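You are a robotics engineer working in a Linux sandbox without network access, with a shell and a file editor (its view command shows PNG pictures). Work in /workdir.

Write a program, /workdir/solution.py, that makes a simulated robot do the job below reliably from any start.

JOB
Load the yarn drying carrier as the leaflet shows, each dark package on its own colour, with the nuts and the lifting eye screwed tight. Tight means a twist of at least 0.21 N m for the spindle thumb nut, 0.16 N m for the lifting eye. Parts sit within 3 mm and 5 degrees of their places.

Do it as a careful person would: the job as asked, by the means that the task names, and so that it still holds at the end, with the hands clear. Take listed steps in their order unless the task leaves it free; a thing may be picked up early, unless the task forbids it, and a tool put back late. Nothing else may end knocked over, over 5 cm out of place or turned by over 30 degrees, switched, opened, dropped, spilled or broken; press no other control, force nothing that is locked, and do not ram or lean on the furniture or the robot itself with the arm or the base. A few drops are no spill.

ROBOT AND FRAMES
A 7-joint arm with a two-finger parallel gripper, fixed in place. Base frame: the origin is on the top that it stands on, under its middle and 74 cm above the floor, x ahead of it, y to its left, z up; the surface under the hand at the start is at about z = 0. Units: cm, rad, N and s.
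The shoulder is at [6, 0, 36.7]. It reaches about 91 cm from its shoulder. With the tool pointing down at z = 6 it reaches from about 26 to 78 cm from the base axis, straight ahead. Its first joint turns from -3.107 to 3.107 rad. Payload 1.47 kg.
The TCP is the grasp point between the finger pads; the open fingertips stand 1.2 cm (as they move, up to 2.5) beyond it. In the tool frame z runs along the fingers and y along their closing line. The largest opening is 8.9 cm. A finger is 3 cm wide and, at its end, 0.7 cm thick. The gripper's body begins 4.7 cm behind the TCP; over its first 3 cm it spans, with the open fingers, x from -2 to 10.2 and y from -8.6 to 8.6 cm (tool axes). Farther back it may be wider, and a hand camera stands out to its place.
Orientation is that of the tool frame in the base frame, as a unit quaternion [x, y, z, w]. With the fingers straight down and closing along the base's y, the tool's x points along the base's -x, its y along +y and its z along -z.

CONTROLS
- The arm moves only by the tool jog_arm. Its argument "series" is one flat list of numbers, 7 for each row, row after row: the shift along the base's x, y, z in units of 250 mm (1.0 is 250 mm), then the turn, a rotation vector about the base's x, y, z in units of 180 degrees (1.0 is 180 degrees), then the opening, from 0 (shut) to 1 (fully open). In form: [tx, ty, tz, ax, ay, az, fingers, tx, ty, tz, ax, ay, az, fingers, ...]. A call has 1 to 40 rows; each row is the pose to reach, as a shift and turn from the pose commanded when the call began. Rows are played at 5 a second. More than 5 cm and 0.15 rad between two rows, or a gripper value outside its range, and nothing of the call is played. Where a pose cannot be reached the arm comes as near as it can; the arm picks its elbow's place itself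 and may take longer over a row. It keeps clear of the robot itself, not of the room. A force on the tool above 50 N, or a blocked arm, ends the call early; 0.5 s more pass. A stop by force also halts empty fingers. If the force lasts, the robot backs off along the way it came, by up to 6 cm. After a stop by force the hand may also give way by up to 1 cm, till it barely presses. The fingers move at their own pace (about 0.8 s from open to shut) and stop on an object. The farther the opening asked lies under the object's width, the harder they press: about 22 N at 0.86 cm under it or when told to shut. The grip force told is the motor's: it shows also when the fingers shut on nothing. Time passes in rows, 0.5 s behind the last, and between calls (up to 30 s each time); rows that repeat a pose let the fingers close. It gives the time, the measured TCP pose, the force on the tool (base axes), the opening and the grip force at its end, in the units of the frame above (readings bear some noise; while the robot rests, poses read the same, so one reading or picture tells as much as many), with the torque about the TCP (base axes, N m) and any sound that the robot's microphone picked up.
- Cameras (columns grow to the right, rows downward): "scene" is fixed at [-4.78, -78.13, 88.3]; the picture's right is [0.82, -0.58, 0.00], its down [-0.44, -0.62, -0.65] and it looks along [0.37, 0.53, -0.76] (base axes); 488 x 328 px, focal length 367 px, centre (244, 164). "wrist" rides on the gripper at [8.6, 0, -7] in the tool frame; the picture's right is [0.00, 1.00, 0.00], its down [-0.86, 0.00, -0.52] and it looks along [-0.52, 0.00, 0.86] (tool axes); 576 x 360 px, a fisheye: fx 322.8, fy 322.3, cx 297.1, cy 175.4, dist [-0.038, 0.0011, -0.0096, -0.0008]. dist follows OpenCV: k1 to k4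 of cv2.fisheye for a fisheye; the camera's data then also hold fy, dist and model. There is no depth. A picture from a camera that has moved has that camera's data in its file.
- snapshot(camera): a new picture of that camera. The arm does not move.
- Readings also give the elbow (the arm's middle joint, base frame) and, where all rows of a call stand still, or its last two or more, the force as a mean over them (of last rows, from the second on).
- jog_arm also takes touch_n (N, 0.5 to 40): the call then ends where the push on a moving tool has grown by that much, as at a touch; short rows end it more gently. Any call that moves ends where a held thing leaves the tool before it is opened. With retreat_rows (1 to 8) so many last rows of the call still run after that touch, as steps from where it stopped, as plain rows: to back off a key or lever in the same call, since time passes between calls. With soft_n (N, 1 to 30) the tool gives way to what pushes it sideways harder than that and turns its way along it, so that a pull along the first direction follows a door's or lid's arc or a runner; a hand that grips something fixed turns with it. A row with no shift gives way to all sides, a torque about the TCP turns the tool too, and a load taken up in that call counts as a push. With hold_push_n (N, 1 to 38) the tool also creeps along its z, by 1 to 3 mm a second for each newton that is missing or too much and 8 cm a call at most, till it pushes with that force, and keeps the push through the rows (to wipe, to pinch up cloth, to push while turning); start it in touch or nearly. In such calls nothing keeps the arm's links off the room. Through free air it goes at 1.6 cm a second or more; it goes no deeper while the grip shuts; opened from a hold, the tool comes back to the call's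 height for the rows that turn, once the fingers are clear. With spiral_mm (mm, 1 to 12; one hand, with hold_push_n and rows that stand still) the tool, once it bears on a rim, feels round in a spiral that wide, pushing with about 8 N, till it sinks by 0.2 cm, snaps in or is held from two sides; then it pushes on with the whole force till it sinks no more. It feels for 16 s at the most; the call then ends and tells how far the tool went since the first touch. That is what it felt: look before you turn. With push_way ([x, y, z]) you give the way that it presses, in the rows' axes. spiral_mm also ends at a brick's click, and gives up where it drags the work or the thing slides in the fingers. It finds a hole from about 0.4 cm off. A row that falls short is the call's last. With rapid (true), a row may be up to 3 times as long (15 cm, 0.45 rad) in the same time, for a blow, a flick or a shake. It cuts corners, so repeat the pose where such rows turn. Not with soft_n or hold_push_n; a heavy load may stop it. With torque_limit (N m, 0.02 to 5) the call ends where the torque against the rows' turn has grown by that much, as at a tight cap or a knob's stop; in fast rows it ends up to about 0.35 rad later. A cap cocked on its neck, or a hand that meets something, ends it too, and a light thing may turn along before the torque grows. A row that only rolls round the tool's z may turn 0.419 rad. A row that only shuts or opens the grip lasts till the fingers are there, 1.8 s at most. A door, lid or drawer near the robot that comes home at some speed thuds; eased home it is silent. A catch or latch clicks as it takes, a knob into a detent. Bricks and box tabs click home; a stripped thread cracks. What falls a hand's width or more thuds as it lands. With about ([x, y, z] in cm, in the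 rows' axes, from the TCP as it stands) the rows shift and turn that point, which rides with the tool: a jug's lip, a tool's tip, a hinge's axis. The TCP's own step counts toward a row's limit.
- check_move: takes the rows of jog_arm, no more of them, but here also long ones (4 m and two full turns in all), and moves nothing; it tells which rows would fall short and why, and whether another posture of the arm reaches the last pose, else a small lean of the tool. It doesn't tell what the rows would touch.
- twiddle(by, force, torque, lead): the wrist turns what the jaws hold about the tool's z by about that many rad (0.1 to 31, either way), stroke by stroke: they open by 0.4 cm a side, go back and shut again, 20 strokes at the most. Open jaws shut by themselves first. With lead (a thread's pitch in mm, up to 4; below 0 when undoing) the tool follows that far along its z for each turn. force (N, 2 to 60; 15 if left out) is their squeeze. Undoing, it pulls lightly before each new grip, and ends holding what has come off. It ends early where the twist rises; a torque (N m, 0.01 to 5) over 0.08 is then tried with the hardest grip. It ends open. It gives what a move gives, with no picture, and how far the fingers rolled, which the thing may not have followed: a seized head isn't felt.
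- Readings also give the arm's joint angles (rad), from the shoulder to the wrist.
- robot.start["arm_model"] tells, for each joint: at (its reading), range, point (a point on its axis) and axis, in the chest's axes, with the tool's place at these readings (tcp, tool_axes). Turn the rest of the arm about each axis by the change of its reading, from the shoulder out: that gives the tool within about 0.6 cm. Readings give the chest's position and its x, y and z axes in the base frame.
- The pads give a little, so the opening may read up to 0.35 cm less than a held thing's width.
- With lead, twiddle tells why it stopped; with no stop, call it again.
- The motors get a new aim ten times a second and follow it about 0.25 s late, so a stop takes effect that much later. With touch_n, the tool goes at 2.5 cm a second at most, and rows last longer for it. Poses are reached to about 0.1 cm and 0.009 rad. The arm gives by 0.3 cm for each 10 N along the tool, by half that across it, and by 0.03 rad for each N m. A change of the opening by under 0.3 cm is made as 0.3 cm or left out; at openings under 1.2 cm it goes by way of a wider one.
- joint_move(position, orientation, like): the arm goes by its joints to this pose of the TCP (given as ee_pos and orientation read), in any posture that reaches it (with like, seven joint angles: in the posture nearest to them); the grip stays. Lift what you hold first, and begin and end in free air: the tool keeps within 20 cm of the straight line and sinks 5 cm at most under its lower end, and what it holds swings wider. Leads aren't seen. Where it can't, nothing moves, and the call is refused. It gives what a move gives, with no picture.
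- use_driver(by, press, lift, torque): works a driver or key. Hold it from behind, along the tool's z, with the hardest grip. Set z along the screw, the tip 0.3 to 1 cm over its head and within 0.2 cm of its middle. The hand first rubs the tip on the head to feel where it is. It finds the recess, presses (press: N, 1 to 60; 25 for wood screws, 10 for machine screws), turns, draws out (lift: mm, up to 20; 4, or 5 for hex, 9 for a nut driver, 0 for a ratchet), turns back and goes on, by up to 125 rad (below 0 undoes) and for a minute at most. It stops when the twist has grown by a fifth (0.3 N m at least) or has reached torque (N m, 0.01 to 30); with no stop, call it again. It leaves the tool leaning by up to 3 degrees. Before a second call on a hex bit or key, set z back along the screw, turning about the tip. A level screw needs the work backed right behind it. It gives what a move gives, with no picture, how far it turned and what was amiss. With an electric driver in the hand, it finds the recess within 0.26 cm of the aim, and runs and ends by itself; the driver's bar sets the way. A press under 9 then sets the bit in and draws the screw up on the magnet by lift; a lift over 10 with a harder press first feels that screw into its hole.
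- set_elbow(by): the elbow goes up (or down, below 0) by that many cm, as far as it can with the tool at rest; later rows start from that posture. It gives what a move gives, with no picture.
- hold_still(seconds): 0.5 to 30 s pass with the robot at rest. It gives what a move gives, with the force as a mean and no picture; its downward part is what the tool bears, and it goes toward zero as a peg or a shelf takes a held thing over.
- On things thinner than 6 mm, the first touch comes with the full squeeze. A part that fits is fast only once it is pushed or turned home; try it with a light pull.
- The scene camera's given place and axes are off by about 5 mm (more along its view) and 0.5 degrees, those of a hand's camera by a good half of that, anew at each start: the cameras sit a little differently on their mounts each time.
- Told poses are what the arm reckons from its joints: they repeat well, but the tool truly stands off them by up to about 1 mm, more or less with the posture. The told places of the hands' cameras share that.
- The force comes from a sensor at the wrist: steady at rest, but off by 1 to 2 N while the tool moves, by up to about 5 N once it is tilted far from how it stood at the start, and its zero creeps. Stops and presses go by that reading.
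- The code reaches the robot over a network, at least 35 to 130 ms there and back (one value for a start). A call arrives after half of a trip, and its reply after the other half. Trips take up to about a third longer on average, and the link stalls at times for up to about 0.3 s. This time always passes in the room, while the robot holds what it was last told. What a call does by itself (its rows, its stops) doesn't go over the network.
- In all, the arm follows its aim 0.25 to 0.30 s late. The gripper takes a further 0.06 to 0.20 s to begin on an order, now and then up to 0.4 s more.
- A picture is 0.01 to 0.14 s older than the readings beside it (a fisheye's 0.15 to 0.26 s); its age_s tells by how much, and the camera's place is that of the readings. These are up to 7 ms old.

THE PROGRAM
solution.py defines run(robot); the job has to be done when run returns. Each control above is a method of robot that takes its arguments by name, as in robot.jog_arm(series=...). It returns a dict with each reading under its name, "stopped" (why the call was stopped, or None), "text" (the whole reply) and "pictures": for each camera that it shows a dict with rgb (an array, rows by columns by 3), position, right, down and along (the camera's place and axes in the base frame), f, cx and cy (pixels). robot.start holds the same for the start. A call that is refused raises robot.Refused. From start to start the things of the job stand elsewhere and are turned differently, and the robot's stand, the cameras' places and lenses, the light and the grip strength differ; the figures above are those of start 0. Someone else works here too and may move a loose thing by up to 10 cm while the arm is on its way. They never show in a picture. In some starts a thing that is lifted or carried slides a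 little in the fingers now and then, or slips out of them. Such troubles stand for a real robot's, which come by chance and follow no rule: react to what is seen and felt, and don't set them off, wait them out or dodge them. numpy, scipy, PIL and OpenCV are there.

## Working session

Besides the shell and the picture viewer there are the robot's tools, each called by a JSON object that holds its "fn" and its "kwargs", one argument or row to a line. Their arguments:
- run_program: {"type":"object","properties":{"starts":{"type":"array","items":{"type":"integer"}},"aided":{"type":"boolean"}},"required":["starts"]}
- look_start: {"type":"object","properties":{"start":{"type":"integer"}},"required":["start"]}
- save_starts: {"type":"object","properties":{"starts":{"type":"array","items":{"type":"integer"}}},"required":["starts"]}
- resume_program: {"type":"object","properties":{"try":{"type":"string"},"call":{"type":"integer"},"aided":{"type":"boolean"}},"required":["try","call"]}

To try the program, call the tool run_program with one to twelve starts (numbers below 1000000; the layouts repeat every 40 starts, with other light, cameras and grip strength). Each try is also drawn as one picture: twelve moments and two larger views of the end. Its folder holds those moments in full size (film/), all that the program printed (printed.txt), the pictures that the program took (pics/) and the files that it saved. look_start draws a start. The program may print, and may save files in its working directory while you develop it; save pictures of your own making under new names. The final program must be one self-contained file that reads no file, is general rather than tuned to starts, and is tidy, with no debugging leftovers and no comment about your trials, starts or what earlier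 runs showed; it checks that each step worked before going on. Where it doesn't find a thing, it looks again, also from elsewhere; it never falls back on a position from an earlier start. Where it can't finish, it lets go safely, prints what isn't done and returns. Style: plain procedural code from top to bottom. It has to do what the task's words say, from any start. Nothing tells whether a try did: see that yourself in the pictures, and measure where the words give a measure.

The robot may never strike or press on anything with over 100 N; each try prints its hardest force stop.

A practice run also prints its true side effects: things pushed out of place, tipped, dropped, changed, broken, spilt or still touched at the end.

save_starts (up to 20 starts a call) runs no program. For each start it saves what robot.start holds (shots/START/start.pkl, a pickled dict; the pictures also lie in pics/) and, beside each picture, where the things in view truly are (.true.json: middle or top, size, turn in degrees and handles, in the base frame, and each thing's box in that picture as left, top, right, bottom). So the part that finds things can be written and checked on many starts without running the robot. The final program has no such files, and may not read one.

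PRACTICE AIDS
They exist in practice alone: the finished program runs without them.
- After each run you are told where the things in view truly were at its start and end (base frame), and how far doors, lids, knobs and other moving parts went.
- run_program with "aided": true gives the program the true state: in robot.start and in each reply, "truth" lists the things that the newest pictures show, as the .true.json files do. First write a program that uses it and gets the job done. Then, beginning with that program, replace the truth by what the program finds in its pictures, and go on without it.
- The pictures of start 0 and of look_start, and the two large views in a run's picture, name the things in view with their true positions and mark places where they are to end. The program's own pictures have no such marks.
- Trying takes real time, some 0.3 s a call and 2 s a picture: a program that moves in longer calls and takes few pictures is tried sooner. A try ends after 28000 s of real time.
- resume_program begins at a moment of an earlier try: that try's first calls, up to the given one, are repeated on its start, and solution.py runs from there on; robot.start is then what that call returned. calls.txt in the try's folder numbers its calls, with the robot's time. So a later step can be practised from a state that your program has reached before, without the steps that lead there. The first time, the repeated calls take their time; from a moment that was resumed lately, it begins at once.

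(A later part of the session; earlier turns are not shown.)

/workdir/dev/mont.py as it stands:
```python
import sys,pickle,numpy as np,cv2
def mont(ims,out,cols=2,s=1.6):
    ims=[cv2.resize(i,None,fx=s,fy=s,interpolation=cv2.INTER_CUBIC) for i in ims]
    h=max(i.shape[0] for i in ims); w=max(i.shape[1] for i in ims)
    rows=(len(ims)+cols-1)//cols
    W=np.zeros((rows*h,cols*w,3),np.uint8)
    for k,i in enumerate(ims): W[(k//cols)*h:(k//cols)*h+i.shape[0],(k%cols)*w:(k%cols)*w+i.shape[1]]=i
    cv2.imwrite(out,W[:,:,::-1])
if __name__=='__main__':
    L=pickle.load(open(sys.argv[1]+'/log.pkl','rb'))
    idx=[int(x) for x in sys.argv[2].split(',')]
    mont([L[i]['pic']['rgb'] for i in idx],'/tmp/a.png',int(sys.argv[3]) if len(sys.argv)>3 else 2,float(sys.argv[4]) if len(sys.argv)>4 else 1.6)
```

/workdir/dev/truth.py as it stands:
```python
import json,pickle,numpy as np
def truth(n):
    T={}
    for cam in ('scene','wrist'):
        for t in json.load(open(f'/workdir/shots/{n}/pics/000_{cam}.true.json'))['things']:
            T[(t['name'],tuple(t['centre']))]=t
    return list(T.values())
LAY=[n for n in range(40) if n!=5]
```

{"fn": "run_program", "kwargs": {
  "starts": [0,1,2,3,8,10,11],
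  "aided": true
}}

```text
start 0: the program ran to its end; ended at 319 s after 194 calls; force stops 0; side effects: none; picture: runs/021_start0/film.png
truly, at the start (base frame, cm): drying carrier middle [26.8, -17.5, 9.2], turned -91.0 degrees; red yarn package middle [40.6, 11.7, 3.5], turned -114.0 degrees; pink yarn package middle [20.6, 22.6, 3.4], turned -96.0 degrees; package spacer middle [38.9, -62.6, 0.6], turned 130.0 degrees; top plate middle [30.0, -34.8, 1.1], turned -90.0 degrees; green yarn package middle [19.3, 10.8, 3.4], turned 83.0 degrees; yellow yarn package middle [27.9, 13.8, 3.4], turned 13.0 degrees; package spacer middle [39.5, -43.0, 1.1], turned -90.0 degrees; top plate middle [26.1, -41.8, 1.1], turned 0.0 degrees; blue yarn package middle [30.0, 21.6, 3.4], turned -96.0 degrees; white yarn package middle [39.5, 20.7, 3.4], turned -96.0 degrees; package spacer middle [39.5, -51.2, 1.1], turned -90.0 degrees; top plate middle [33.0, -52.6, 1.1], turned -1.0 degrees; spindle thumb nut middle [22.2, -32.8, 1.4], turned 139.0 degrees; spindle thumb nut middle [20.5, -43.0, 1.4], turned -90.0 degrees; spindle thumb nut middle [22.2, -48.8, 1.4], turned -30.0 degrees
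truly, at the end (base frame, cm): drying carrier middle [26.8, -17.5, 9.2], turned -91.0 degrees; red yarn package middle [40.6, 11.7, 3.5], turned -114.0 degrees; pink yarn package middle [20.6, 22.6, 3.4], turned -96.0 degrees; package spacer middle [38.9, -62.6, 0.6], turned 130.0 degrees; top plate middle [30.0, -34.8, 1.1], turned -90.0 degrees; green yarn package middle [19.3, 10.8, 3.4], turned 83.0 degrees; yellow yarn package middle [27.9, 13.8, 3.4], turned 13.0 degrees; package spacer middle [39.5, -43.0, 1.1], turned -90.0 degrees; top plate middle [26.1, -41.8, 1.1], turned 0.0 degrees; blue yarn package middle [30.0, 21.6, 3.4], turned -96.0 degrees; white yarn package middle [39.5, 20.7, 3.4], turned -96.0 degrees; package spacer middle [39.5, -51.2, 1.1], turned -90.0 degrees; top plate middle [33.0, -52.6, 1.1], turned -1.0 degrees; spindle thumb nut middle [22.2, -32.8, 1.4], turned 139.0 degrees; spindle thumb nut middle [20.5, -43.0, 1.4], turned -90.0 degrees; spindle thumb nut middle [22.2, -48.8, 1.4], turned -30.0 degrees
eye True
stacks [0, 0, 0, 1] t 319 cpu 43

start 1: the program ran to its end; ended at 127 s after 71 calls; force stops 0; side effects: none; picture: runs/021_start1/film.png
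truly, at the start (base frame, cm): drying carrier middle [26.6, 18.9, 9.2], turned -86.0 degrees; red yarn package middle [41.3, 42.8, 3.5], turned 114.0 degrees; pink yarn package middle [17.1, 51.4, 3.5], turned 28.0 degrees; package spacer middle [37.5, 1.0, 1.1], turned -89.0 degrees; top plate middle [28.0, 0.8, 1.1], turned -89.0 degrees; green yarn package middle [20.1, 38.0, 3.4], turned -88.0 degrees; yellow yarn package middle [29.6, 38.3, 3.4], turned -88.0 degrees; package spacer middle [37.6, -7.2, 1.1], turned -89.0 degrees; top plate middle [28.1, -7.4, 1.1], turned -89.0 degrees; blue yarn package middle [25.1, 56.0, 3.5], turned 89.0 degrees; white yarn package middle [38.5, 54.7, 3.4], turned -88.0 degrees; package spacer middle [37.7, -15.4, 1.1], turned -89.0 degrees; top plate middle [28.2, -15.6, 1.1], turned -89.0 degrees; spindle thumb nut middle [18.5, 0.7, 1.4], turned -89.0 degrees; spindle thumb nut middle [20.7, -8.1, 1.4], turned -153.0 degrees; spindle thumb nut middle [20.5, -17.1, 1.4], turned 84.0 degrees
truly, at the end (base frame, cm): drying carrier middle [26.6, 18.9, 9.2], turned -86.0 degrees; red yarn package middle [41.3, 42.8, 3.5], turned 114.0 degrees; pink yarn package middle [17.1, 51.4, 3.5], turned 28.0 degrees; package spacer middle [37.5, 1.0, 1.1], turned -89.0 degrees; top plate middle [28.0, 0.8, 1.1], turned -89.0 degrees; green yarn package middle [20.1, 38.0, 3.4], turned -88.0 degrees; yellow yarn package middle [29.6, 38.3, 3.4], turned -88.0 degrees; package spacer middle [37.6, -7.2, 1.1], turned -89.0 degrees; top plate middle [28.1, -7.4, 1.1], turned -89.0 degrees; blue yarn package middle [25.1, 56.0, 3.5], turned 89.0 degrees; white yarn package middle [38.5, 54.7, 3.4], turned -88.0 degrees; package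 spacer middle [37.7, -15.4, 1.1], turned -89.0 degrees; top plate middle [28.2, -15.6, 1.1], turned -89.0 degrees; spindle thumb nut middle [18.5, 0.7, 1.4], turned -89.0 degrees; spindle thumb nut middle [20.7, -8.1, 1.4], turned -153.0 degrees; spindle thumb nut middle [20.5, -17.1, 1.4], turned 84.0 degrees
eye False
stacks [0, 0, 0, 0] t 127 cpu 32

start 2: the program ran to its end; ended at 280 s after 172 calls; force stops 0; side effects: none; picture: runs/021_start2/film.png
truly, at the start (base frame, cm): drying carrier middle [26.6, 13.3, 9.2], turned -85.0 degrees; red yarn package middle [38.7, 38.0, 3.4], turned 59.0 degrees; pink yarn package middle [20.5, 50.3, 3.4], turned -89.0 degrees; package spacer middle [39.5, -4.8, 1.1], turned -90.0 degrees; top plate middle [30.0, -4.8, 1.1], turned -90.0 degrees; green yarn package middle [26.3, 35.5, 3.4], turned -79.0 degrees; yellow yarn package middle [27.5, 52.8, 3.5], turned -1.0 degrees; package spacer middle [39.5, -13.0, 1.1], turned -90.0 degrees; top plate middle [30.0, -13.0, 1.1], turned -90.0 degrees; blue yarn package middle [29.1, 44.4, 3.4], turned 75.0 degrees; white yarn package middle [39.5, 50.6, 3.4], turned -89.0 degrees; package spacer middle [36.9, -33.9, 0.6], turned 16.0 degrees; top plate middle [27.3, -33.7, 0.6], turned -168.0 degrees; spindle thumb nut middle [20.5, -4.8, 1.4], turned -90.0 degrees; spindle thumb nut middle [22.5, -12.1, 1.4], turned 134.0 degrees; spindle thumb nut middle [20.5, -21.2, 1.4], turned -90.0 degrees
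truly, at the end (base frame, cm): drying carrier middle [26.6, 13.3, 9.2], turned -85.0 degrees; red yarn package middle [38.7, 38.0, 3.4], turned 59.0 degrees; pink yarn package middle [20.5, 50.3, 3.4], turned -89.0 degrees; package spacer middle [39.5, -4.8, 1.1], turned -90.0 degrees; top plate middle [30.0, -4.8, 1.1], turned -90.0 degrees; green yarn package middle [26.3, 35.5, 3.4], turned -79.0 degrees; yellow yarn package middle [27.5, 52.8, 3.5], turned -1.0 degrees; package spacer middle [39.5, -13.0, 1.1], turned -90.0 degrees; top plate middle [30.0, -13.0, 1.1], turned -90.0 degrees; blue yarn package middle [29.1, 44.4, 3.4], turned 75.0 degrees; white yarn package middle [39.5, 50.6, 3.4], turned -89.0 degrees; package spacer middle [36.9, -33.9, 0.6], turned 16.0 degrees; top plate middle [27.3, -33.7, 0.6], turned -168.0 degrees; spindle thumb nut middle [20.5, -4.8, 1.4], turned -90.0 degrees; spindle thumb nut middle [22.5, -12.1, 1.4], turned 134.0 degrees; spindle thumb nut middle [20.5, -21.2, 1.4], turned -90.0 degrees
eye True
stacks [0, 0, 0, 1] t 280 cpu 40

start 3: the program ran to its end; ended at 231 s after 144 calls; force stops 0; side effects: none; picture: runs/021_start3/film.png
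truly, at the start (base frame, cm): drying carrier middle [25.4, 19.8, 9.2], turned -85.0 degrees; red yarn package middle [40.8, 42.6, 3.5], turned 90.0 degrees; pink yarn package middle [20.7, 55.5, 3.4], turned -94.0 degrees; package spacer middle [39.1, 1.0, 1.1], turned -92.0 degrees; top plate middle [29.6, 1.2, 1.1], turned -92.0 degrees; green yarn package middle [18.9, 44.7, 3.4], turned 1.0 degrees; yellow yarn package middle [28.9, 47.0, 3.4], turned -99.0 degrees; package spacer middle [38.9, -7.2, 1.1], turned -92.0 degrees; top plate middle [29.4, -7.0, 1.1], turned -92.0 degrees; blue yarn package middle [30.2, 54.8, 3.4], turned -94.0 degrees; white yarn package middle [39.7, 54.1, 3.4], turned -94.0 degrees; package spacer middle [26.0, -27.5, 0.6], turned 34.0 degrees; top plate middle [33.0, -15.6, 1.1], turned -104.0 degrees; spindle thumb nut middle [20.1, 1.5, 1.4], turned -92.0 degrees; spindle thumb nut middle [20.0, -9.8, 1.4], turned -5.0 degrees; spindle thumb nut middle [19.7, -14.9, 1.4], turned -92.0 degrees
truly, at the end (base frame, cm): drying carrier middle [25.4, 19.8, 9.2], turned -85.0 degrees; red yarn package middle [40.8, 42.6, 3.5], turned 90.0 degrees; pink yarn package middle [20.7, 55.5, 3.4], turned -94.0 degrees; package spacer middle [39.1, 1.0, 1.1], turned -92.0 degrees; top plate middle [29.6, 1.2, 1.1], turned -92.0 degrees; green yarn package middle [18.9, 44.7, 3.4], turned 1.0 degrees; yellow yarn package middle [28.9, 47.0, 3.4], turned -99.0 degrees; package spacer middle [38.9, -7.2, 1.1], turned -92.0 degrees; top plate middle [29.4, -7.0, 1.1], turned -92.0 degrees; blue yarn package middle [30.2, 54.8, 3.4], turned -94.0 degrees; white yarn package middle [39.7, 54.1, 3.4], turned -94.0 degrees; package spacer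 middle [26.0, -27.5, 0.6], turned 34.0 degrees; top plate middle [33.0, -15.6, 1.1], turned -104.0 degrees; spindle thumb nut middle [20.1, 1.5, 1.4], turned -92.0 degrees; spindle thumb nut middle [20.0, -9.8, 1.4], turned -5.0 degrees; spindle thumb nut middle [19.7, -14.9, 1.4], turned -92.0 degrees
eye True
stacks [0, 0, 0, 1] t 231 cpu 31

start 8: the program ran to its end; ended at 289 s after 177 calls; force stops 0; side effects: none; picture: runs/021_start8/film.png
truly, at the start (base frame, cm): drying carrier middle [27.3, 23.7, 9.2], turned -97.0 degrees; red yarn package middle [40.1, 45.8, 3.4], turned -87.0 degrees; pink yarn package middle [20.5, 61.0, 3.4], turned -87.0 degrees; package spacer middle [39.5, 5.2, 1.1], turned -90.0 degrees; top plate middle [30.0, 5.2, 1.1], turned -90.0 degrees; green yarn package middle [19.0, 49.2, 3.5], turned -16.0 degrees; yellow yarn package middle [27.1, 53.2, 3.4], turned 11.0 degrees; package spacer middle [39.5, -3.0, 1.1], turned -90.0 degrees; top plate middle [30.0, -3.0, 1.1], turned -90.0 degrees; blue yarn package middle [30.0, 61.4, 3.4], turned -87.0 degrees; white yarn package middle [39.4, 61.8, 3.4], turned -87.0 degrees; package spacer middle [37.7, -21.6, 0.6], turned 164.0 degrees; top plate middle [27.4, -20.7, 0.6], turned -48.0 degrees; spindle thumb nut middle [22.4, 5.6, 1.4], turned 22.0 degrees; spindle thumb nut middle [22.5, -0.5, 1.4], turned 176.0 degrees; spindle thumb nut middle [20.5, -11.2, 1.4], turned -90.0 degrees
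truly, at the end (base frame, cm): drying carrier middle [27.3, 23.7, 9.2], turned -97.0 degrees; red yarn package middle [40.1, 45.8, 3.4], turned -87.0 degrees; pink yarn package middle [20.5, 61.0, 3.4], turned -87.0 degrees; package spacer middle [39.5, 5.2, 1.1], turned -90.0 degrees; top plate middle [30.0, 5.2, 1.1], turned -90.0 degrees; green yarn package middle [19.0, 49.2, 3.5], turned -16.0 degrees; yellow yarn package middle [27.1, 53.2, 3.4], turned 11.0 degrees; package spacer middle [39.5, -3.0, 1.1], turned -90.0 degrees; top plate middle [30.0, -3.0, 1.1], turned -90.0 degrees; blue yarn package middle [30.0, 61.4, 3.4], turned -87.0 degrees; white yarn package middle [39.4, 61.8, 3.4], turned -87.0 degrees; package spacer middle [37.7, -21.6, 0.6], turned 164.0 degrees; top plate middle [27.4, -20.7, 0.6], turned -48.0 degrees; spindle thumb nut middle [22.4, 5.6, 1.4], turned 22.0 degrees; spindle thumb nut middle [22.5, -0.5, 1.4], turned 176.0 degrees; spindle thumb nut middle [20.5, -11.2, 1.4], turned -90.0 degrees
eye True
stacks [0, 0, 0, 1] t 289 cpu 39

start 10: the program ran to its end; ended at 223 s after 137 calls; force stops 0; side effects: none; picture: runs/021_start10/film.png
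truly, at the start (base frame, cm): drying carrier middle [25.1, 13.3, 9.2], turned -88.0 degrees; red yarn package middle [39.0, 36.2, 3.4], turned -4.0 degrees; pink yarn package middle [21.5, 50.1, 3.4], turned -95.0 degrees; package spacer middle [39.5, -4.8, 1.1], turned -90.0 degrees; top plate middle [30.0, -4.8, 1.1], turned -90.0 degrees; green yarn package middle [20.2, 34.2, 3.4], turned -95.0 degrees; yellow yarn package middle [27.2, 41.6, 3.4], turned -127.0 degrees; package spacer middle [39.5, -13.0, 1.1], turned -90.0 degrees; top plate middle [26.2, -31.4, 0.6], turned 79.0 degrees; blue yarn package middle [31.0, 49.3, 3.4], turned -95.0 degrees; white yarn package middle [40.4, 48.5, 3.4], turned -95.0 degrees; package spacer middle [39.5, -21.2, 1.1], turned -90.0 degrees; top plate middle [37.3, -33.0, 0.6], turned -19.0 degrees; spindle thumb nut middle [23.4, -3.8, 1.4], turned -142.0 degrees; spindle thumb nut middle [21.7, -10.9, 1.4], turned 102.0 degrees; spindle thumb nut middle [20.5, -21.2, 1.4], turned -90.0 degrees
truly, at the end (base frame, cm): drying carrier middle [25.1, 13.3, 9.2], turned -88.0 degrees; red yarn package middle [39.0, 36.2, 3.4], turned -4.0 degrees; pink yarn package middle [21.5, 50.1, 3.4], turned -95.0 degrees; package spacer middle [39.5, -4.8, 1.1], turned -90.0 degrees; top plate middle [30.0, -4.8, 1.1], turned -90.0 degrees; green yarn package middle [20.2, 34.2, 3.4], turned -95.0 degrees; yellow yarn package middle [27.2, 41.6, 3.4], turned -127.0 degrees; package spacer middle [39.5, -13.0, 1.1], turned -90.0 degrees; top plate middle [26.2, -31.4, 0.6], turned 79.0 degrees; blue yarn package middle [31.0, 49.3, 3.4], turned -95.0 degrees; white yarn package middle [40.4, 48.5, 3.4], turned -95.0 degrees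; package spacer middle [39.5, -21.2, 1.1], turned -90.0 degrees; top plate middle [37.3, -33.0, 0.6], turned -19.0 degrees; spindle thumb nut middle [23.4, -3.8, 1.4], turned -142.0 degrees; spindle thumb nut middle [21.7, -10.9, 1.4], turned 102.0 degrees; spindle thumb nut middle [20.5, -21.2, 1.4], turned -90.0 degrees
eye True
stacks [0, 0, 0, 1] t 223 cpu 33

start 11: the program ran to its end; ended at 298 s after 184 calls; force stops 0; side effects: none; picture: runs/021_start11/film.png
truly, at the start (base frame, cm): drying carrier middle [32.9, 14.3, 9.2], turned -180.0 degrees; red yarn package middle [37.4, 30.2, 3.6], turned -93.0 degrees; pink yarn package middle [20.5, 49.0, 3.4], turned -90.0 degrees; package spacer middle [39.5, -4.8, 1.1], turned -90.0 degrees; top plate middle [30.0, -4.8, 1.1], turned -90.0 degrees; green yarn package middle [19.6, 36.4, 3.4], turned -27.0 degrees; yellow yarn package middle [30.0, 33.0, 3.4], turned -90.0 degrees; package spacer middle [39.5, -13.0, 1.1], turned -90.0 degrees; top plate middle [31.8, -17.8, 1.1], turned -65.0 degrees; blue yarn package middle [30.6, 44.3, 3.4], turned -134.0 degrees; white yarn package middle [39.5, 49.0, 3.4], turned -90.0 degrees; package spacer middle [27.5, -30.8, 0.6], turned 59.0 degrees; top plate middle [38.0, -31.3, 0.6], turned -17.0 degrees; spindle thumb nut middle [23.0, -4.1, 1.4], turned -4.0 degrees; spindle thumb nut middle [20.5, -13.0, 1.4], turned -90.0 degrees; spindle thumb nut middle [22.3, -22.4, 1.4], turned -117.0 degrees
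truly, at the end (base frame, cm): drying carrier middle [32.9, 14.3, 9.2], turned -180.0 degrees; red yarn package middle [37.4, 30.2, 3.6], turned -93.0 degrees; pink yarn package middle [20.5, 49.0, 3.4], turned -90.0 degrees; package spacer middle [39.5, -4.8, 1.1], turned -90.0 degrees; top plate middle [30.0, -4.8, 1.1], turned -90.0 degrees; green yarn package middle [19.6, 36.4, 3.4], turned -27.0 degrees; yellow yarn package middle [30.0, 33.0, 3.4], turned -90.0 degrees; package spacer middle [39.5, -13.0, 1.1], turned -90.0 degrees; top plate middle [31.8, -17.8, 1.1], turned -65.0 degrees; blue yarn package middle [30.6, 44.3, 3.4], turned -134.0 degrees; white yarn package middle [39.5, 49.0, 3.4], turned -90.0 degrees; package spacer middle [27.5, -30.8, 0.6], turned 59.0 degrees; top plate middle [38.0, -31.3, 0.6], turned -17.0 degrees; spindle thumb nut middle [23.0, -4.1, 1.4], turned -4.0 degrees; spindle thumb nut middle [20.5, -13.0, 1.4], turned -90.0 degrees; spindle thumb nut middle [22.3, -22.4, 1.4], turned -117.0 degrees
eye True
stacks [0, 0, 0, 1] t 298 cpu 38
```

```bash
cd /workdir; echo == 1; sed -n '/inspect_eye  =/,$p' runs/021_start1/trace.txt | cut -c1-170; echo == 0;  sed -n '/inspect_eye  =/,$p' runs/021_start0/trace.txt | grep -v -E "snap|measure_eye" | cut -c1-165
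```

```text
== 1
 < inspect_eye  = True
 > take {eye [21.4  49.62  1.22]} t=101
  way 162 rank 0 cost 6.0 z[-0.47  0.02 -0.88] x[-0.88  0.04  0.47] q[ 0.73  0.94  0.3   1.58  0.2   0.93 -2.3 ]
  snap 16 [29.91 49.23 23.55]
  < recheck { } {eye [21.4  49.62  1.22]} = True
  #66 jog_arm touch_=5 p [29.91 49.2   3.53] w 2.37 F [-0.3, -0.1, 0.2] T [0.05, -0.06, 0.01] q7 -2.3   
  < reach_down  = True
  < shut_on {eye [21.4  49.62  1.22]} 1.10 = True
  #69 jog_arm  p [29.87 49.14 18.87] w 0.0 F [-0.9, -0.6, -0.1] T [0.11, -0.11, -0.04] q7 -2.2 STOP row 4: the held thing left the tool; the commande {'heard': 'thud'} 
 < take  = False
 > free_hand  t=123
 < free_hand  = True
== 0
 < inspect_eye  = True
 > take {eye [34.95  2.05  1.52]} t=102
  way 6 rank 0 cost 14.2 z[-0.  0. -1.] x[-0.99  0.13  0.  ] q[ 2.57 -0.6  -2.19  2.91  1.3  -0.5   2.3 ]
  < recheck { } {eye [34.95  2.05  1.52]} = True
  #65 jog_arm touch_=5 p [26.61  3.23  3.42] w 2.35 F [-0.1, -0.1, 0.3] T [0.05, 0.01, -0.01] q7 2.4 STOP row 8: the force on the tool changed by as much a  
  #66 jog_arm touch_=5 p [26.61  3.18  3.47] w 2.35 F [0.0, 0.7, 1.7] T [0.01, -0.03, 0.0] q7 2.4 STOP row 1: the force on the tool changed by as much a  
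  < reach_down  = True
  < shut_on {eye [34.95  2.05  1.52]} 1.10 = True
 < take  = True
 > put_down  t=125
  REFUSED joint_move [ 2.35 -0.67 -1.51  0.91  1.79 -0.95 -0.63] [ 1.45  0.21 -1.71  1.69  0.86  0.29  1.33] it found no way there; nothing moved
  REFUSED joint_move [ 2.35 -0.67 -1.51  0.91  1.79 -0.95 -0.63] [ 1.9  -0.23 -1.61  1.3   1.32 -0.33  0.35] it found no way there; nothing moved
  REFUSED joint_move [ 2.15 -0.46 -1.56  1.09  1.56 -0.65 -0.16] [ 1.9  -0.23 -1.61  1.3   1.32 -0.33  0.35] it found no way there; nothing moved
  way 134 rank 20 cost 2.5 z[-0.31  0.95  0.  ] x[ 0. -0.  1.] q[ 2.26 -1.5  -2.28  1.56  0.3   1.35 -2.3 ]
  #82 jog_arm  p [51.62 13.94 13.69] w 1.15 F [0.6, -0.4, -2.5] T [0.02, -0.02, 0.07] q7 -2.2 STOP row 14: the arm was blocked; the commanded pose i  
  way 132 rank 0 cost 1.8 z[0.2  0.98 0.  ] x[-0. -0.  1.] q[ 1.99 -1.66 -2.1   1.79  0.34  0.79 -2.3 ]
  #90 jog_arm touch_=3 p [59.53 12.05 10.55] w 1.15 F [0.3, -0.5, -2.2] T [-0.03, -0.01, 0.06] q7 -2.3 STOP row 3: the force on the tool changed by as much a  
 < put_down  = True
 > inspect_eye {eye [59.95 14.09  2.14]} t=168
  < eye_in  = {eye [60.05 14.1  -0.32]}
 < inspect_eye  = True
 > take {eye [60.05 14.1  -0.32]} t=187
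  way 136 rank 0 cost 0.7 z[-0.  0. -1.] x[ 1.   -0.02 -0.  ] q[ 0.2   0.46  0.07  1.85 -0.04  0.84  0.3 ]
  < recheck { } {eye [60.05 14.1  -0.32]} = True
  #117 jog_arm touch_=5 p [60.07 14.07 18.78] w 3.57 F [0.1, 0.0, 0.3] T [0.02, 0.02, -0.01] q7 0.3   
  < reach_down  = True
  < shut_on {eye [60.05 14.1  -0.32]} 1.10 = True
 < take  = True
 > screw_on 3 t=209
  > hover 3 3.00 t=209
   way 129 rank 0 cost 0.7 z[-0. -0. -1.] x[-0.5  -0.86  0.  ] q[-0.22 -0.61 -0.51  2.86 -0.38  0.87  1.7 ]
     held [-0.03  0.   19.07] [ 0. -0. -1.] -> [-0.17 -0.15 18.71] [ 0.01  0.01 -1.  ]
   < aim { } 3 = [ 26.86 -17.42  -0.  ]
     held [-0.17 -0.15 18.71] [ 0.01  0.01 -1.  ] -> [-0.1  -0.06 19.  ] [ 0.01  0.   -1.  ]
   < aim { } 3 = [ 26.84 -17.42  -0.  ]
     held [-0.1  -0.06 19.  ] [ 0.01  0.   -1.  ] -> [-0.24 -0.12 19.04] [ 0.02  0.01 -1.  ]
   < aim { } 3 = [ 26.8  -17.42  -0.  ]
  < hover  = True
  #135 jog_arm touch_=3,soft_n=1.5 p [ 26.74 -17.52  23.05] w 1.01 F [-1.1, -3.3, -3.2] T [0.05, -0.07, 0.0] q7 1.7 STOP row 7: the force on the tool changed by as m
  #136 jog_arm touch_=3,soft_n=1.5 p [ 26.74 -17.53  23.05] w 1.01 F [-0.3, -0.8, -2.3] T [0.03, -0.06, -0.04] q7 1.7 STOP row 2: the force on the tool changed by as
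  #137 jog_arm torque=0.12,soft_n=2,hold_p=4 p [ 26.69 -17.49  23.02] w 1.01 F [-1.6, 1.7, 3.4] T [0.03, 0.0, 0.01] q7 2.7   
  #138 jog_arm touch_=4 p [ 26.69 -17.48  23.01] w 1.01 F [0.7, -0.5, -2.6] T [-0.01, -0.04, -0.06] q7 2.7 STOP row 4: the force on the tool changed by as much a  
  #139 jog_arm touch_=3,soft_n=1.5 p [ 26.69 -17.48  23.01] w 1.01 F [0.7, -0.6, -2.9] T [-0.04, -0.07, -0.04] q7 2.7 STOP row 2: the force on the tool changed by as
  < thread_takes  = True
  > tighten 3 t=235
   > tighten_eye  t=236
    #146 jog_arm torque=0.12,soft_n=2 p [ 26.81 -17.43  22.85] w 1.01 F [1.9, 3.2, 0.5] T [-0.08, -0.11, 0.02] q7 1.4   
    #151 jog_arm torque=0.12,soft_n=2 p [ 26.75 -17.47  22.87] w 1.01 F [0.8, -0.9, 0.6] T [0.01, -0.04, -0.04] q7 1.2   
    #156 jog_arm torque=0.12,soft_n=2 p [ 26.77 -17.54  22.84] w 1.01 F [-3.2, -3.9, 0.5] T [0.02, 0.01, 0.01] q7 1.1   
    #161 jog_arm torque=0.12,soft_n=2 p [ 26.72 -17.51  22.91] w 1.01 F [0.4, -0.6, 0.4] T [-0.01, -0.06, -0.03] q7 1.1   
    #166 jog_arm torque=0.12,soft_n=2 p [ 26.75 -17.55  22.75] w 1.01 F [-0.1, -1.0, 0.3] T [-0.01, -0.02, 0.01] q7 1.1   
    #171 jog_arm torque=0.12,soft_n=2 p [ 26.77 -17.48  22.84] w 1.01 F [0.5, -0.6, 0.3] T [0.0, -0.01, -0.01] q7 1.2   
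    #176 jog_arm torque=0.12,soft_n=2 p [ 26.73 -17.47  22.9 ] w 1.01 F [0.7, -0.2, 0.2] T [0.02, 0.03, 0.02] q7 1.2   
    #181 jog_arm torque=0.12,soft_n=2 p [ 26.75 -17.5   22.84] w 1.01 F [0.3, 0.0, 0.5] T [0.02, 0.0, 0.05] q7 1.2 STOP row 13: the torque grew by the amount asked; 
    #183 jog_arm torque=0.26 p [ 26.75 -17.49  22.84] w 1.01 F [0.1, -0.3, 0.4] T [0.04, 0.03, 0.08] q7 1.4 STOP row 7: the torque grew by the amount asked; the c  
    #186 jog_arm torque=0.26 p [ 26.76 -17.49  22.84] w 1.01 F [0.0, -0.3, 0.4] T [0.02, 0.02, 0.19] q7 1.4 STOP row 2: the torque grew by the amount asked; the c  
   < tighten_eye  = True
   > seated 3 eye t=315
      fit shows_on ([ 26.7  -17.59   3.1 ], z[-0. -0.  1.], 0.64)
    < shows_on { } 3 eye = True
   < seated  = True
  < tighten  = True
 < screw_on  = True
```

View /workdir/runs/021_start0/film.png

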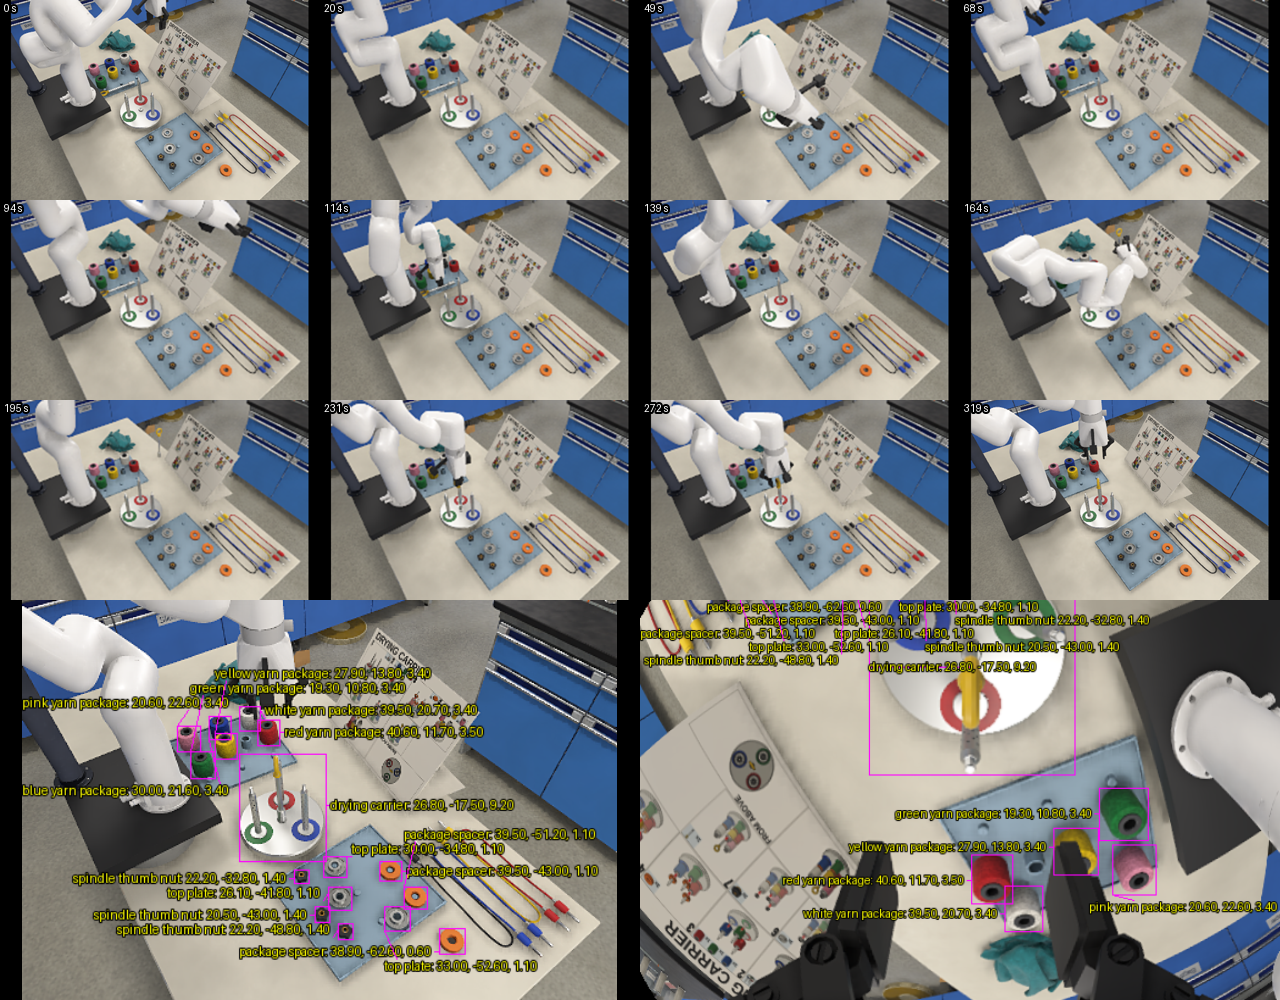

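```bash
cd /workdir; for n in 2 8 11; do echo == $n; sed -n '/inspect_eye  =/,/screw_on 3/p' runs/021_start$n/trace.txt | grep -E "#|way|take \{|REF|inspect_eye \{" | cut -c1-140; done; for n in 2 3 8 10 11; do echo == $n; sed -n '/screw_on 3/,$p' runs/021_start$n/trace.txt | grep -E "#.*(STOP|hold_p)|fit shows" | cut -c1-118 | sed 's/jog_arm//'; done
```

```text
== 2
 > take {eye [31.16 37.96  1.15]} t=100
  way 103 rank 0 cost 6.3 z[ 0.28 -0.14 -0.95] x[ 0.85 -0.43  0.31] q[ 1.84  0.68 -0.49  2.2   0.01  0.43  1.9 ]
  #64 jog_arm touch_=5 p [21.4  42.94  3.63] w 2.44 F [-0.1, 0.4, 0.3] T [-0.07, 0.0, -0.01] q7 2.1   
  way 131 rank 0 cost 0.5 z[-0.24 -0.91 -0.34] x[ 0.09  0.33 -0.94] q[1.38 1.04 0.05 1.38 0.07 1.95 0.1 ]
  #76 jog_arm touch_=3 p [ 8.96 35.97 11.06] w 1.2 F [0.3, -0.4, 0.3] T [-0.04, 0.02, -0.01] q7 0.1 STOP row 14: the force on the tool chang
  #77 jog_arm touch_=3 p [ 8.96 35.98 11.06] w 1.2 F [0.1, -0.3, 0.6] T [-0.08, 0.02, 0.01] q7 0.1 STOP row 3: the force on the tool changed
 > inspect_eye {eye [ 8.38 33.95  0.03]} t=141
 > take {eye [ 8.45 34.13  0.05]} t=155
  way 125 rank 0 cost 0.5 z[ 0. -0. -1.] x[-0.94  0.35 -0.  ] q[ 1.41 -0.18  0.09  2.68  0.03  0.65 -1.3 ]
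  #100 jog_arm touch_=5 p [ 8.5  34.14 19.03] w 3.52 F [-0.3, -0.1, 0.0] T [0.01, -0.05, 0.0] q7 -1.3   
== 8
 > take {eye [36.89 35.01  1.63]} t=99
  way 100 rank 0 cost 5.8 z[ 0.27 -0.26 -0.93] x[ 0.67 -0.64  0.38] q[ 1.64  0.77 -0.45  2.01 -0.06  0.6   2.1 ]
  #63 jog_arm touch_=5 p [28.87 42.66  3.34] w 2.36 F [0.2, -0.4, 1.9] T [-0.02, 0.0, 0.01] q7 2.1   
  way 113 rank 0 cost 0.6 z[-0.93 -0.13 -0.34] x[ 0.34  0.05 -0.94] q[0.32 0.99 0.7  1.9  0.29 1.31 0.7 ]
  #76 jog_arm touch_=3 p [12.36 38.8  11.03] w 1.2 F [0.2, -0.5, 0.3] T [0.01, -0.04, -0.01] q7 0.7 STOP row 14: the force on the tool chang
  #77 jog_arm touch_=3 p [12.36 38.79 11.03] w 1.2 F [0.1, -0.4, 0.6] T [0.02, -0.03, -0.01] q7 0.7 STOP row 3: the force on the tool change
 > inspect_eye {eye [10.19 38.49 -0.02]} t=141
 > take {eye [10.46 38.57  0.06]} t=158
  way 99 rank 0 cost 1.0 z[ 0. -0. -1.] x[-0.24  0.97 -0.  ] q[ 2.27 -0.06 -0.82  2.53 -0.08  0.66 -0.3 ]
  #101 jog_arm touch_=5 p [10.58 38.39 19.13] w 3.51 F [0.1, 0.0, 0.3] T [0.0, 0.02, 0.0] q7 -0.3   
== 11
 > take {eye [38.45 42.61  2.91]} t=105
  way 46 rank 0 cost 10.5 z[-0.07 -0.07 -0.99] x[ 0.7   0.71 -0.1 ] q[0.89 1.16 0.01 1.07 0.   1.02 0.1 ]
  #65 jog_arm touch_=5 p [47.08 51.34  3.4 ] w 2.41 F [0.4, -0.3, 0.2] T [0.06, 0.07, -0.01] q7 0.1   
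  way 140 rank 0 cost 0.9 z[-0.67  0.74  0.  ] x[ 0. -0.  1.] q[ 0.05  1.69  0.84  0.67  0.49  1.68 -2.1 ]
  #78 jog_arm  p [51.23 39.47 31.77] w 1.18 F [-0.4, -0.2, -2.1] T [-0.04, -0.07, -0.06] q7 -2.0 STOP row 7: the arm was blocked (forearm on
  #79 jog_arm  p [52.36 39.67 31.58] w 1.18 F [-0.8, 0.1, -1.8] T [-0.06, -0.08, -0.06] q7 -2.0 STOP row 3: the arm was blocked (forearm on 
  way 122 rank 0 cost 0.9 z[-1.    0.05  0.  ] x[ 0. -0.  1.] q[ 0.56  1.64  0.99  1.02  0.27  1.57 -2.1 ]
  #85 jog_arm touch_=3 p [12.5  57.25 12.18] w 1.18 F [-0.5, -0.7, 0.0] T [0.02, 0.02, -0.08] q7 -2.1 STOP row 14: the force on the tool cha
  #86 jog_arm touch_=3 p [12.51 57.25 12.18] w 1.18 F [-0.5, -0.6, 0.5] T [0.02, 0.03, -0.07] q7 -2.1 STOP row 3: the force on the tool chan
  #88 jog_arm  p [18.13 57.06 12.41] w 3.92 F [-0.2, -0.6, 0.2] T [0.01, -0.03, -0.08] q7 -2.1 STOP row 4: the arm was blocked (forearm on s
 > inspect_eye {eye [10.7  57.28  0.04]} t=156
 > take {eye [10.67 57.12  0.2 ]} t=172
  way 96 rank 0 cost 0.6 z[-0. -0. -1.] x[ 0.03  1.   -0.  ] q[ 1.61  0.5  -0.13  1.76  0.08  0.88 -0.1 ]
  #110 jog_arm touch_=5 p [10.55 57.41 19.28] w 3.63 F [0.4, -0.1, 0.2] T [0.01, 0.07, 0.01] q7 -0.1   
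== 2
  #118  touch_=3,soft_n=1.5 p [26.58 13.27 23.05] w 0.99 F [0.4, -0.2, -2.4] T [-0.01, 0.06, 0.0] q7 -1.5 STOP 
  #119  touch_=3,soft_n=1.5 p [26.58 13.27 23.05] w 0.99 F [0.2, 0.0, -2.7] T [-0.01, -0.01, -0.01] q7 -1.5 STO
  #120  torque=0.12,soft_n=2,hold_p=4 p [26.54 13.29 23.  ] w 0.99 F [1.6, 0.9, 2.1] T [0.03, 0.01, 0.03] q7 0.
  #121  touch_=4 p [26.54 13.28 23.  ] w 0.99 F [2.0, 1.4, -2.4] T [0.03, -0.05, -0.02] q7 0.7 STOP row 4: the 
  #122  touch_=3,soft_n=1.5 p [26.55 13.29 23.  ] w 0.99 F [0.9, 0.7, -2.0] T [-0.03, 0.02, -0.01] q7 0.7 STOP 
    #161  torque=0.12,soft_n=2 p [26.59 13.28 22.83] w 0.99 F [-0.1, -0.4, 0.0] T [0.0, 0.0, -0.16] q7 1.0 STOP
    #163  torque=0.26 p [26.59 13.27 22.83] w 0.99 F [0.0, 0.2, 0.0] T [-0.02, 0.05, -0.14] q7 1.1 STOP row 4: 
    #166  torque=0.26 p [26.59 13.27 22.82] w 0.99 F [-0.1, 0.2, 0.0] T [-0.02, 0.02, -0.27] q7 1.2 STOP row 3:
      fit shows_on ([26.57 13.17  3.21], z[-0. -0.  1.], 0.55)
== 3
  #83  touch_=3,soft_n=1.5 p [25.4  19.81 22.86] w 1.0 F [-0.3, 0.9, -3.0] T [-0.01, -0.02, -0.01] q7 2.7 STOP 
  #84  touch_=3,soft_n=1.5 p [25.4  19.82 22.86] w 1.0 F [-0.1, 0.2, -3.2] T [-0.01, -0.01, -0.01] q7 2.7 STOP 
  #85  torque=0.12,soft_n=2,hold_p=4 p [25.42 19.83 22.85] w 1.0 F [-1.7, -1.2, 2.4] T [-0.02, 0.03, 0.05] q7 3
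  #86  touch_=4 p [25.41 19.81 22.85] w 1.0 F [1.0, 0.6, -3.7] T [0.09, 0.04, 0.02] q7 3.0 STOP row 5: the forc
  #87  touch_=3,soft_n=1.5 p [25.41 19.82 22.85] w 1.0 F [0.5, 0.4, -3.2] T [0.05, 0.05, 0.04] q7 3.0 STOP row 
    #134  torque=0.12,soft_n=2 p [25.42 19.79 22.87] w 1.0 F [-0.7, 0.3, 0.0] T [0.0, -0.06, -0.19] q7 -0.6 STO
    #136  torque=0.26 p [25.41 19.8  22.87] w 1.0 F [-0.2, 0.2, -0.3] T [-0.03, -0.01, -0.26] q7 -0.5 STOP row 
    #139  torque=0.26 p [25.41 19.8  22.87] w 1.0 F [-0.4, -0.2, -0.2] T [0.05, -0.02, -0.28] q7 -0.4 STOP row 
      fit shows_on ([25.63 20.2   3.11], z[-0.  0.  1.], 0.53)
== 8
  #120  touch_=3,soft_n=1.5 p [27.38 23.68 23.35] w 1.01 F [0.1, -0.2, -2.2] T [0.03, 0.02, -0.01] q7 0.9 STOP 
  #121  touch_=3,soft_n=1.5 p [27.3  23.62 23.02] w 1.01 F [-0.3, 0.4, -2.3] T [-0.03, 0.09, 0.0] q7 0.9 STOP r
  #122  touch_=3,soft_n=1.5 p [27.3  23.62 23.02] w 1.01 F [-0.6, -0.2, -2.8] T [0.01, 0.02, -0.01] q7 0.9 STOP
  #123  torque=0.12,soft_n=2,hold_p=4 p [27.36 23.68 22.98] w 1.01 F [2.6, 0.5, 1.7] T [-0.04, 0.04, 0.04] q7 2
  #124  touch_=4 p [27.36 23.68 22.98] w 1.01 F [1.9, 1.3, -2.2] T [0.03, 0.0, 0.0] q7 2.8 STOP row 4: the forc
  #125  touch_=3,soft_n=1.5 p [27.36 23.68 22.98] w 1.01 F [1.9, 1.1, -2.4] T [0.06, 0.02, -0.02] q7 2.8 STOP r
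    #167  torque=0.12,soft_n=2 p [27.36 23.62 22.83] w 1.01 F [-0.2, 0.1, 0.2] T [0.02, 0.05, -0.23] q7 0.5 STO
    #169  torque=0.26 p [27.36 23.62 22.83] w 1.01 F [-0.1, -0.1, 0.1] T [0.06, 0.07, -0.28] q7 0.6 STOP row 3:
    #172  torque=0.26 p [27.37 23.62 22.83] w 1.01 F [0.2, -0.1, 0.0] T [0.05, 0.09, -0.28] q7 0.6 STOP row 3: 
      fit shows_on ([27.52 23.65  3.34], z[ 0. -0.  1.], 0.64)
== 10
  #81  touch_=3,soft_n=1.5 p [25.07 13.38 22.94] w 1.0 F [2.8, -1.9, -2.6] T [0.02, 0.04, -0.01] q7 1.2 STOP ro
  #82  touch_=3,soft_n=1.5 p [25.08 13.37 22.94] w 1.0 F [1.6, 0.0, -2.8] T [0.02, 0.0, -0.01] q7 1.2 STOP row 
  #83  torque=0.12,soft_n=2,hold_p=4 p [25.01 13.3  22.93] w 1.0 F [-0.3, -0.7, 0.1] T [-0.01, 0.04, -0.03] q7 
  #84  touch_=4 p [25.   13.3  22.93] w 1.0 F [0.9, 0.3, -3.5] T [0.02, 0.03, 0.01] q7 2.6 STOP row 4: the forc
  #85  touch_=3,soft_n=1.5 p [25.   13.3  22.93] w 1.0 F [0.3, 0.1, -2.8] T [0.0, -0.01, 0.01] q7 2.6 STOP row 
    #127  torque=0.12,soft_n=2 p [25.09 13.37 22.86] w 1.0 F [0.0, -0.2, 0.1] T [-0.02, 0.02, -0.18] q7 0.4 STO
    #129  torque=0.26 p [25.09 13.37 22.86] w 1.0 F [-0.2, 0.2, 0.2] T [-0.02, 0.0, -0.15] q7 0.5 STOP row 4: t
    #132  torque=0.26 p [25.09 13.37 22.85] w 1.0 F [-0.3, 0.1, 0.0] T [0.01, 0.01, -0.26] q7 0.6 STOP row 3: t
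      fit shows_on ([25.21 13.44  3.31], z[ 0. -0.  1.], 0.57)
== 11
  #128  touch_=3,soft_n=1.5 p [33.01 14.43 23.21] w 1.0 F [-1.4, -1.0, -1.9] T [0.07, 0.15, 0.01] q7 -0.1 STOP 
  #129  touch_=3,soft_n=1.5 p [33.   14.42 23.21] w 1.0 F [0.4, -0.1, -2.9] T [0.01, 0.15, 0.0] q7 -0.1 STOP ro
  #130  torque=0.12,soft_n=2,hold_p=4 p [32.79 14.21 23.13] w 1.0 F [-1.0, -1.0, 2.8] T [0.0, 0.19, 0.04] q7 2.
  #131  touch_=4 p [32.78 14.2  23.13] w 1.0 F [0.1, -0.5, -3.7] T [0.03, 0.09, -0.03] q7 2.2 STOP row 5: the f
  #132  touch_=3,soft_n=1.5 p [32.78 14.2  23.13] w 1.0 F [0.2, -0.6, -3.0] T [0.02, 0.04, -0.03] q7 2.2 STOP r
    #174  torque=0.12,soft_n=2 p [32.86 14.34 22.85] w 1.0 F [-0.1, 0.1, 0.3] T [0.0, -0.03, -0.19] q7 -0.3 STO
    #176  torque=0.26 p [32.86 14.34 22.85] w 1.0 F [0.2, -0.2, -0.2] T [0.06, 0.04, -0.25] q7 -0.2 STOP row 3:
    #179  torque=0.26 p [32.87 14.33 22.84] w 1.0 F [0.0, 0.1, -0.4] T [0.03, 0.04, -0.3] q7 -0.2 STOP row 3: t
      fit shows_on ([33.31 14.38  3.31], z[0. 0. 1.], 0.55)
```

```bash
cd /workdir; grep -h "blocked" runs/021_start*/trace.txt | cut -c100-200; grep -n -i "blocked" runs/021_start11/calls.txt runs/021_start0/calls.txt | head -5; ls runs/021_start11/film; cat > dev/t8.py <<'E'
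from vt import *
from PIL import Image
ims=[]
for n in [1,2,3,4,6,7,8,9,10,11,12,13,14,16,17,18,20,21,22,24,26,27,29,30]:
    im=Image.open(f'/workdir/shots/{n}/pics/000_scene.png').convert('RGB').resize((325,218)); ims.append(np.array(im))
Image.fromarray(np.vstack([np.hstack(ims[i:i+4]) for i in range(0,24,4)])).save('pics/all.png')
E
python3 dev/t8.py
```

```text
row 14: the arm was blocked; the commanded pose i  
OP row 7: the arm was blocked (forearm on something   
P row 3: the arm was blocked (forearm on something   
 row 4: the arm was blocked (forearm on something   
00_0s.png
01_20s.png
02_49s.png
03_68s.png
04_97s.png
05_116s.png
06_133s.png
07_160s.png
08_189s.png
09_223s.png
10_265s.png
11_298s.png
```

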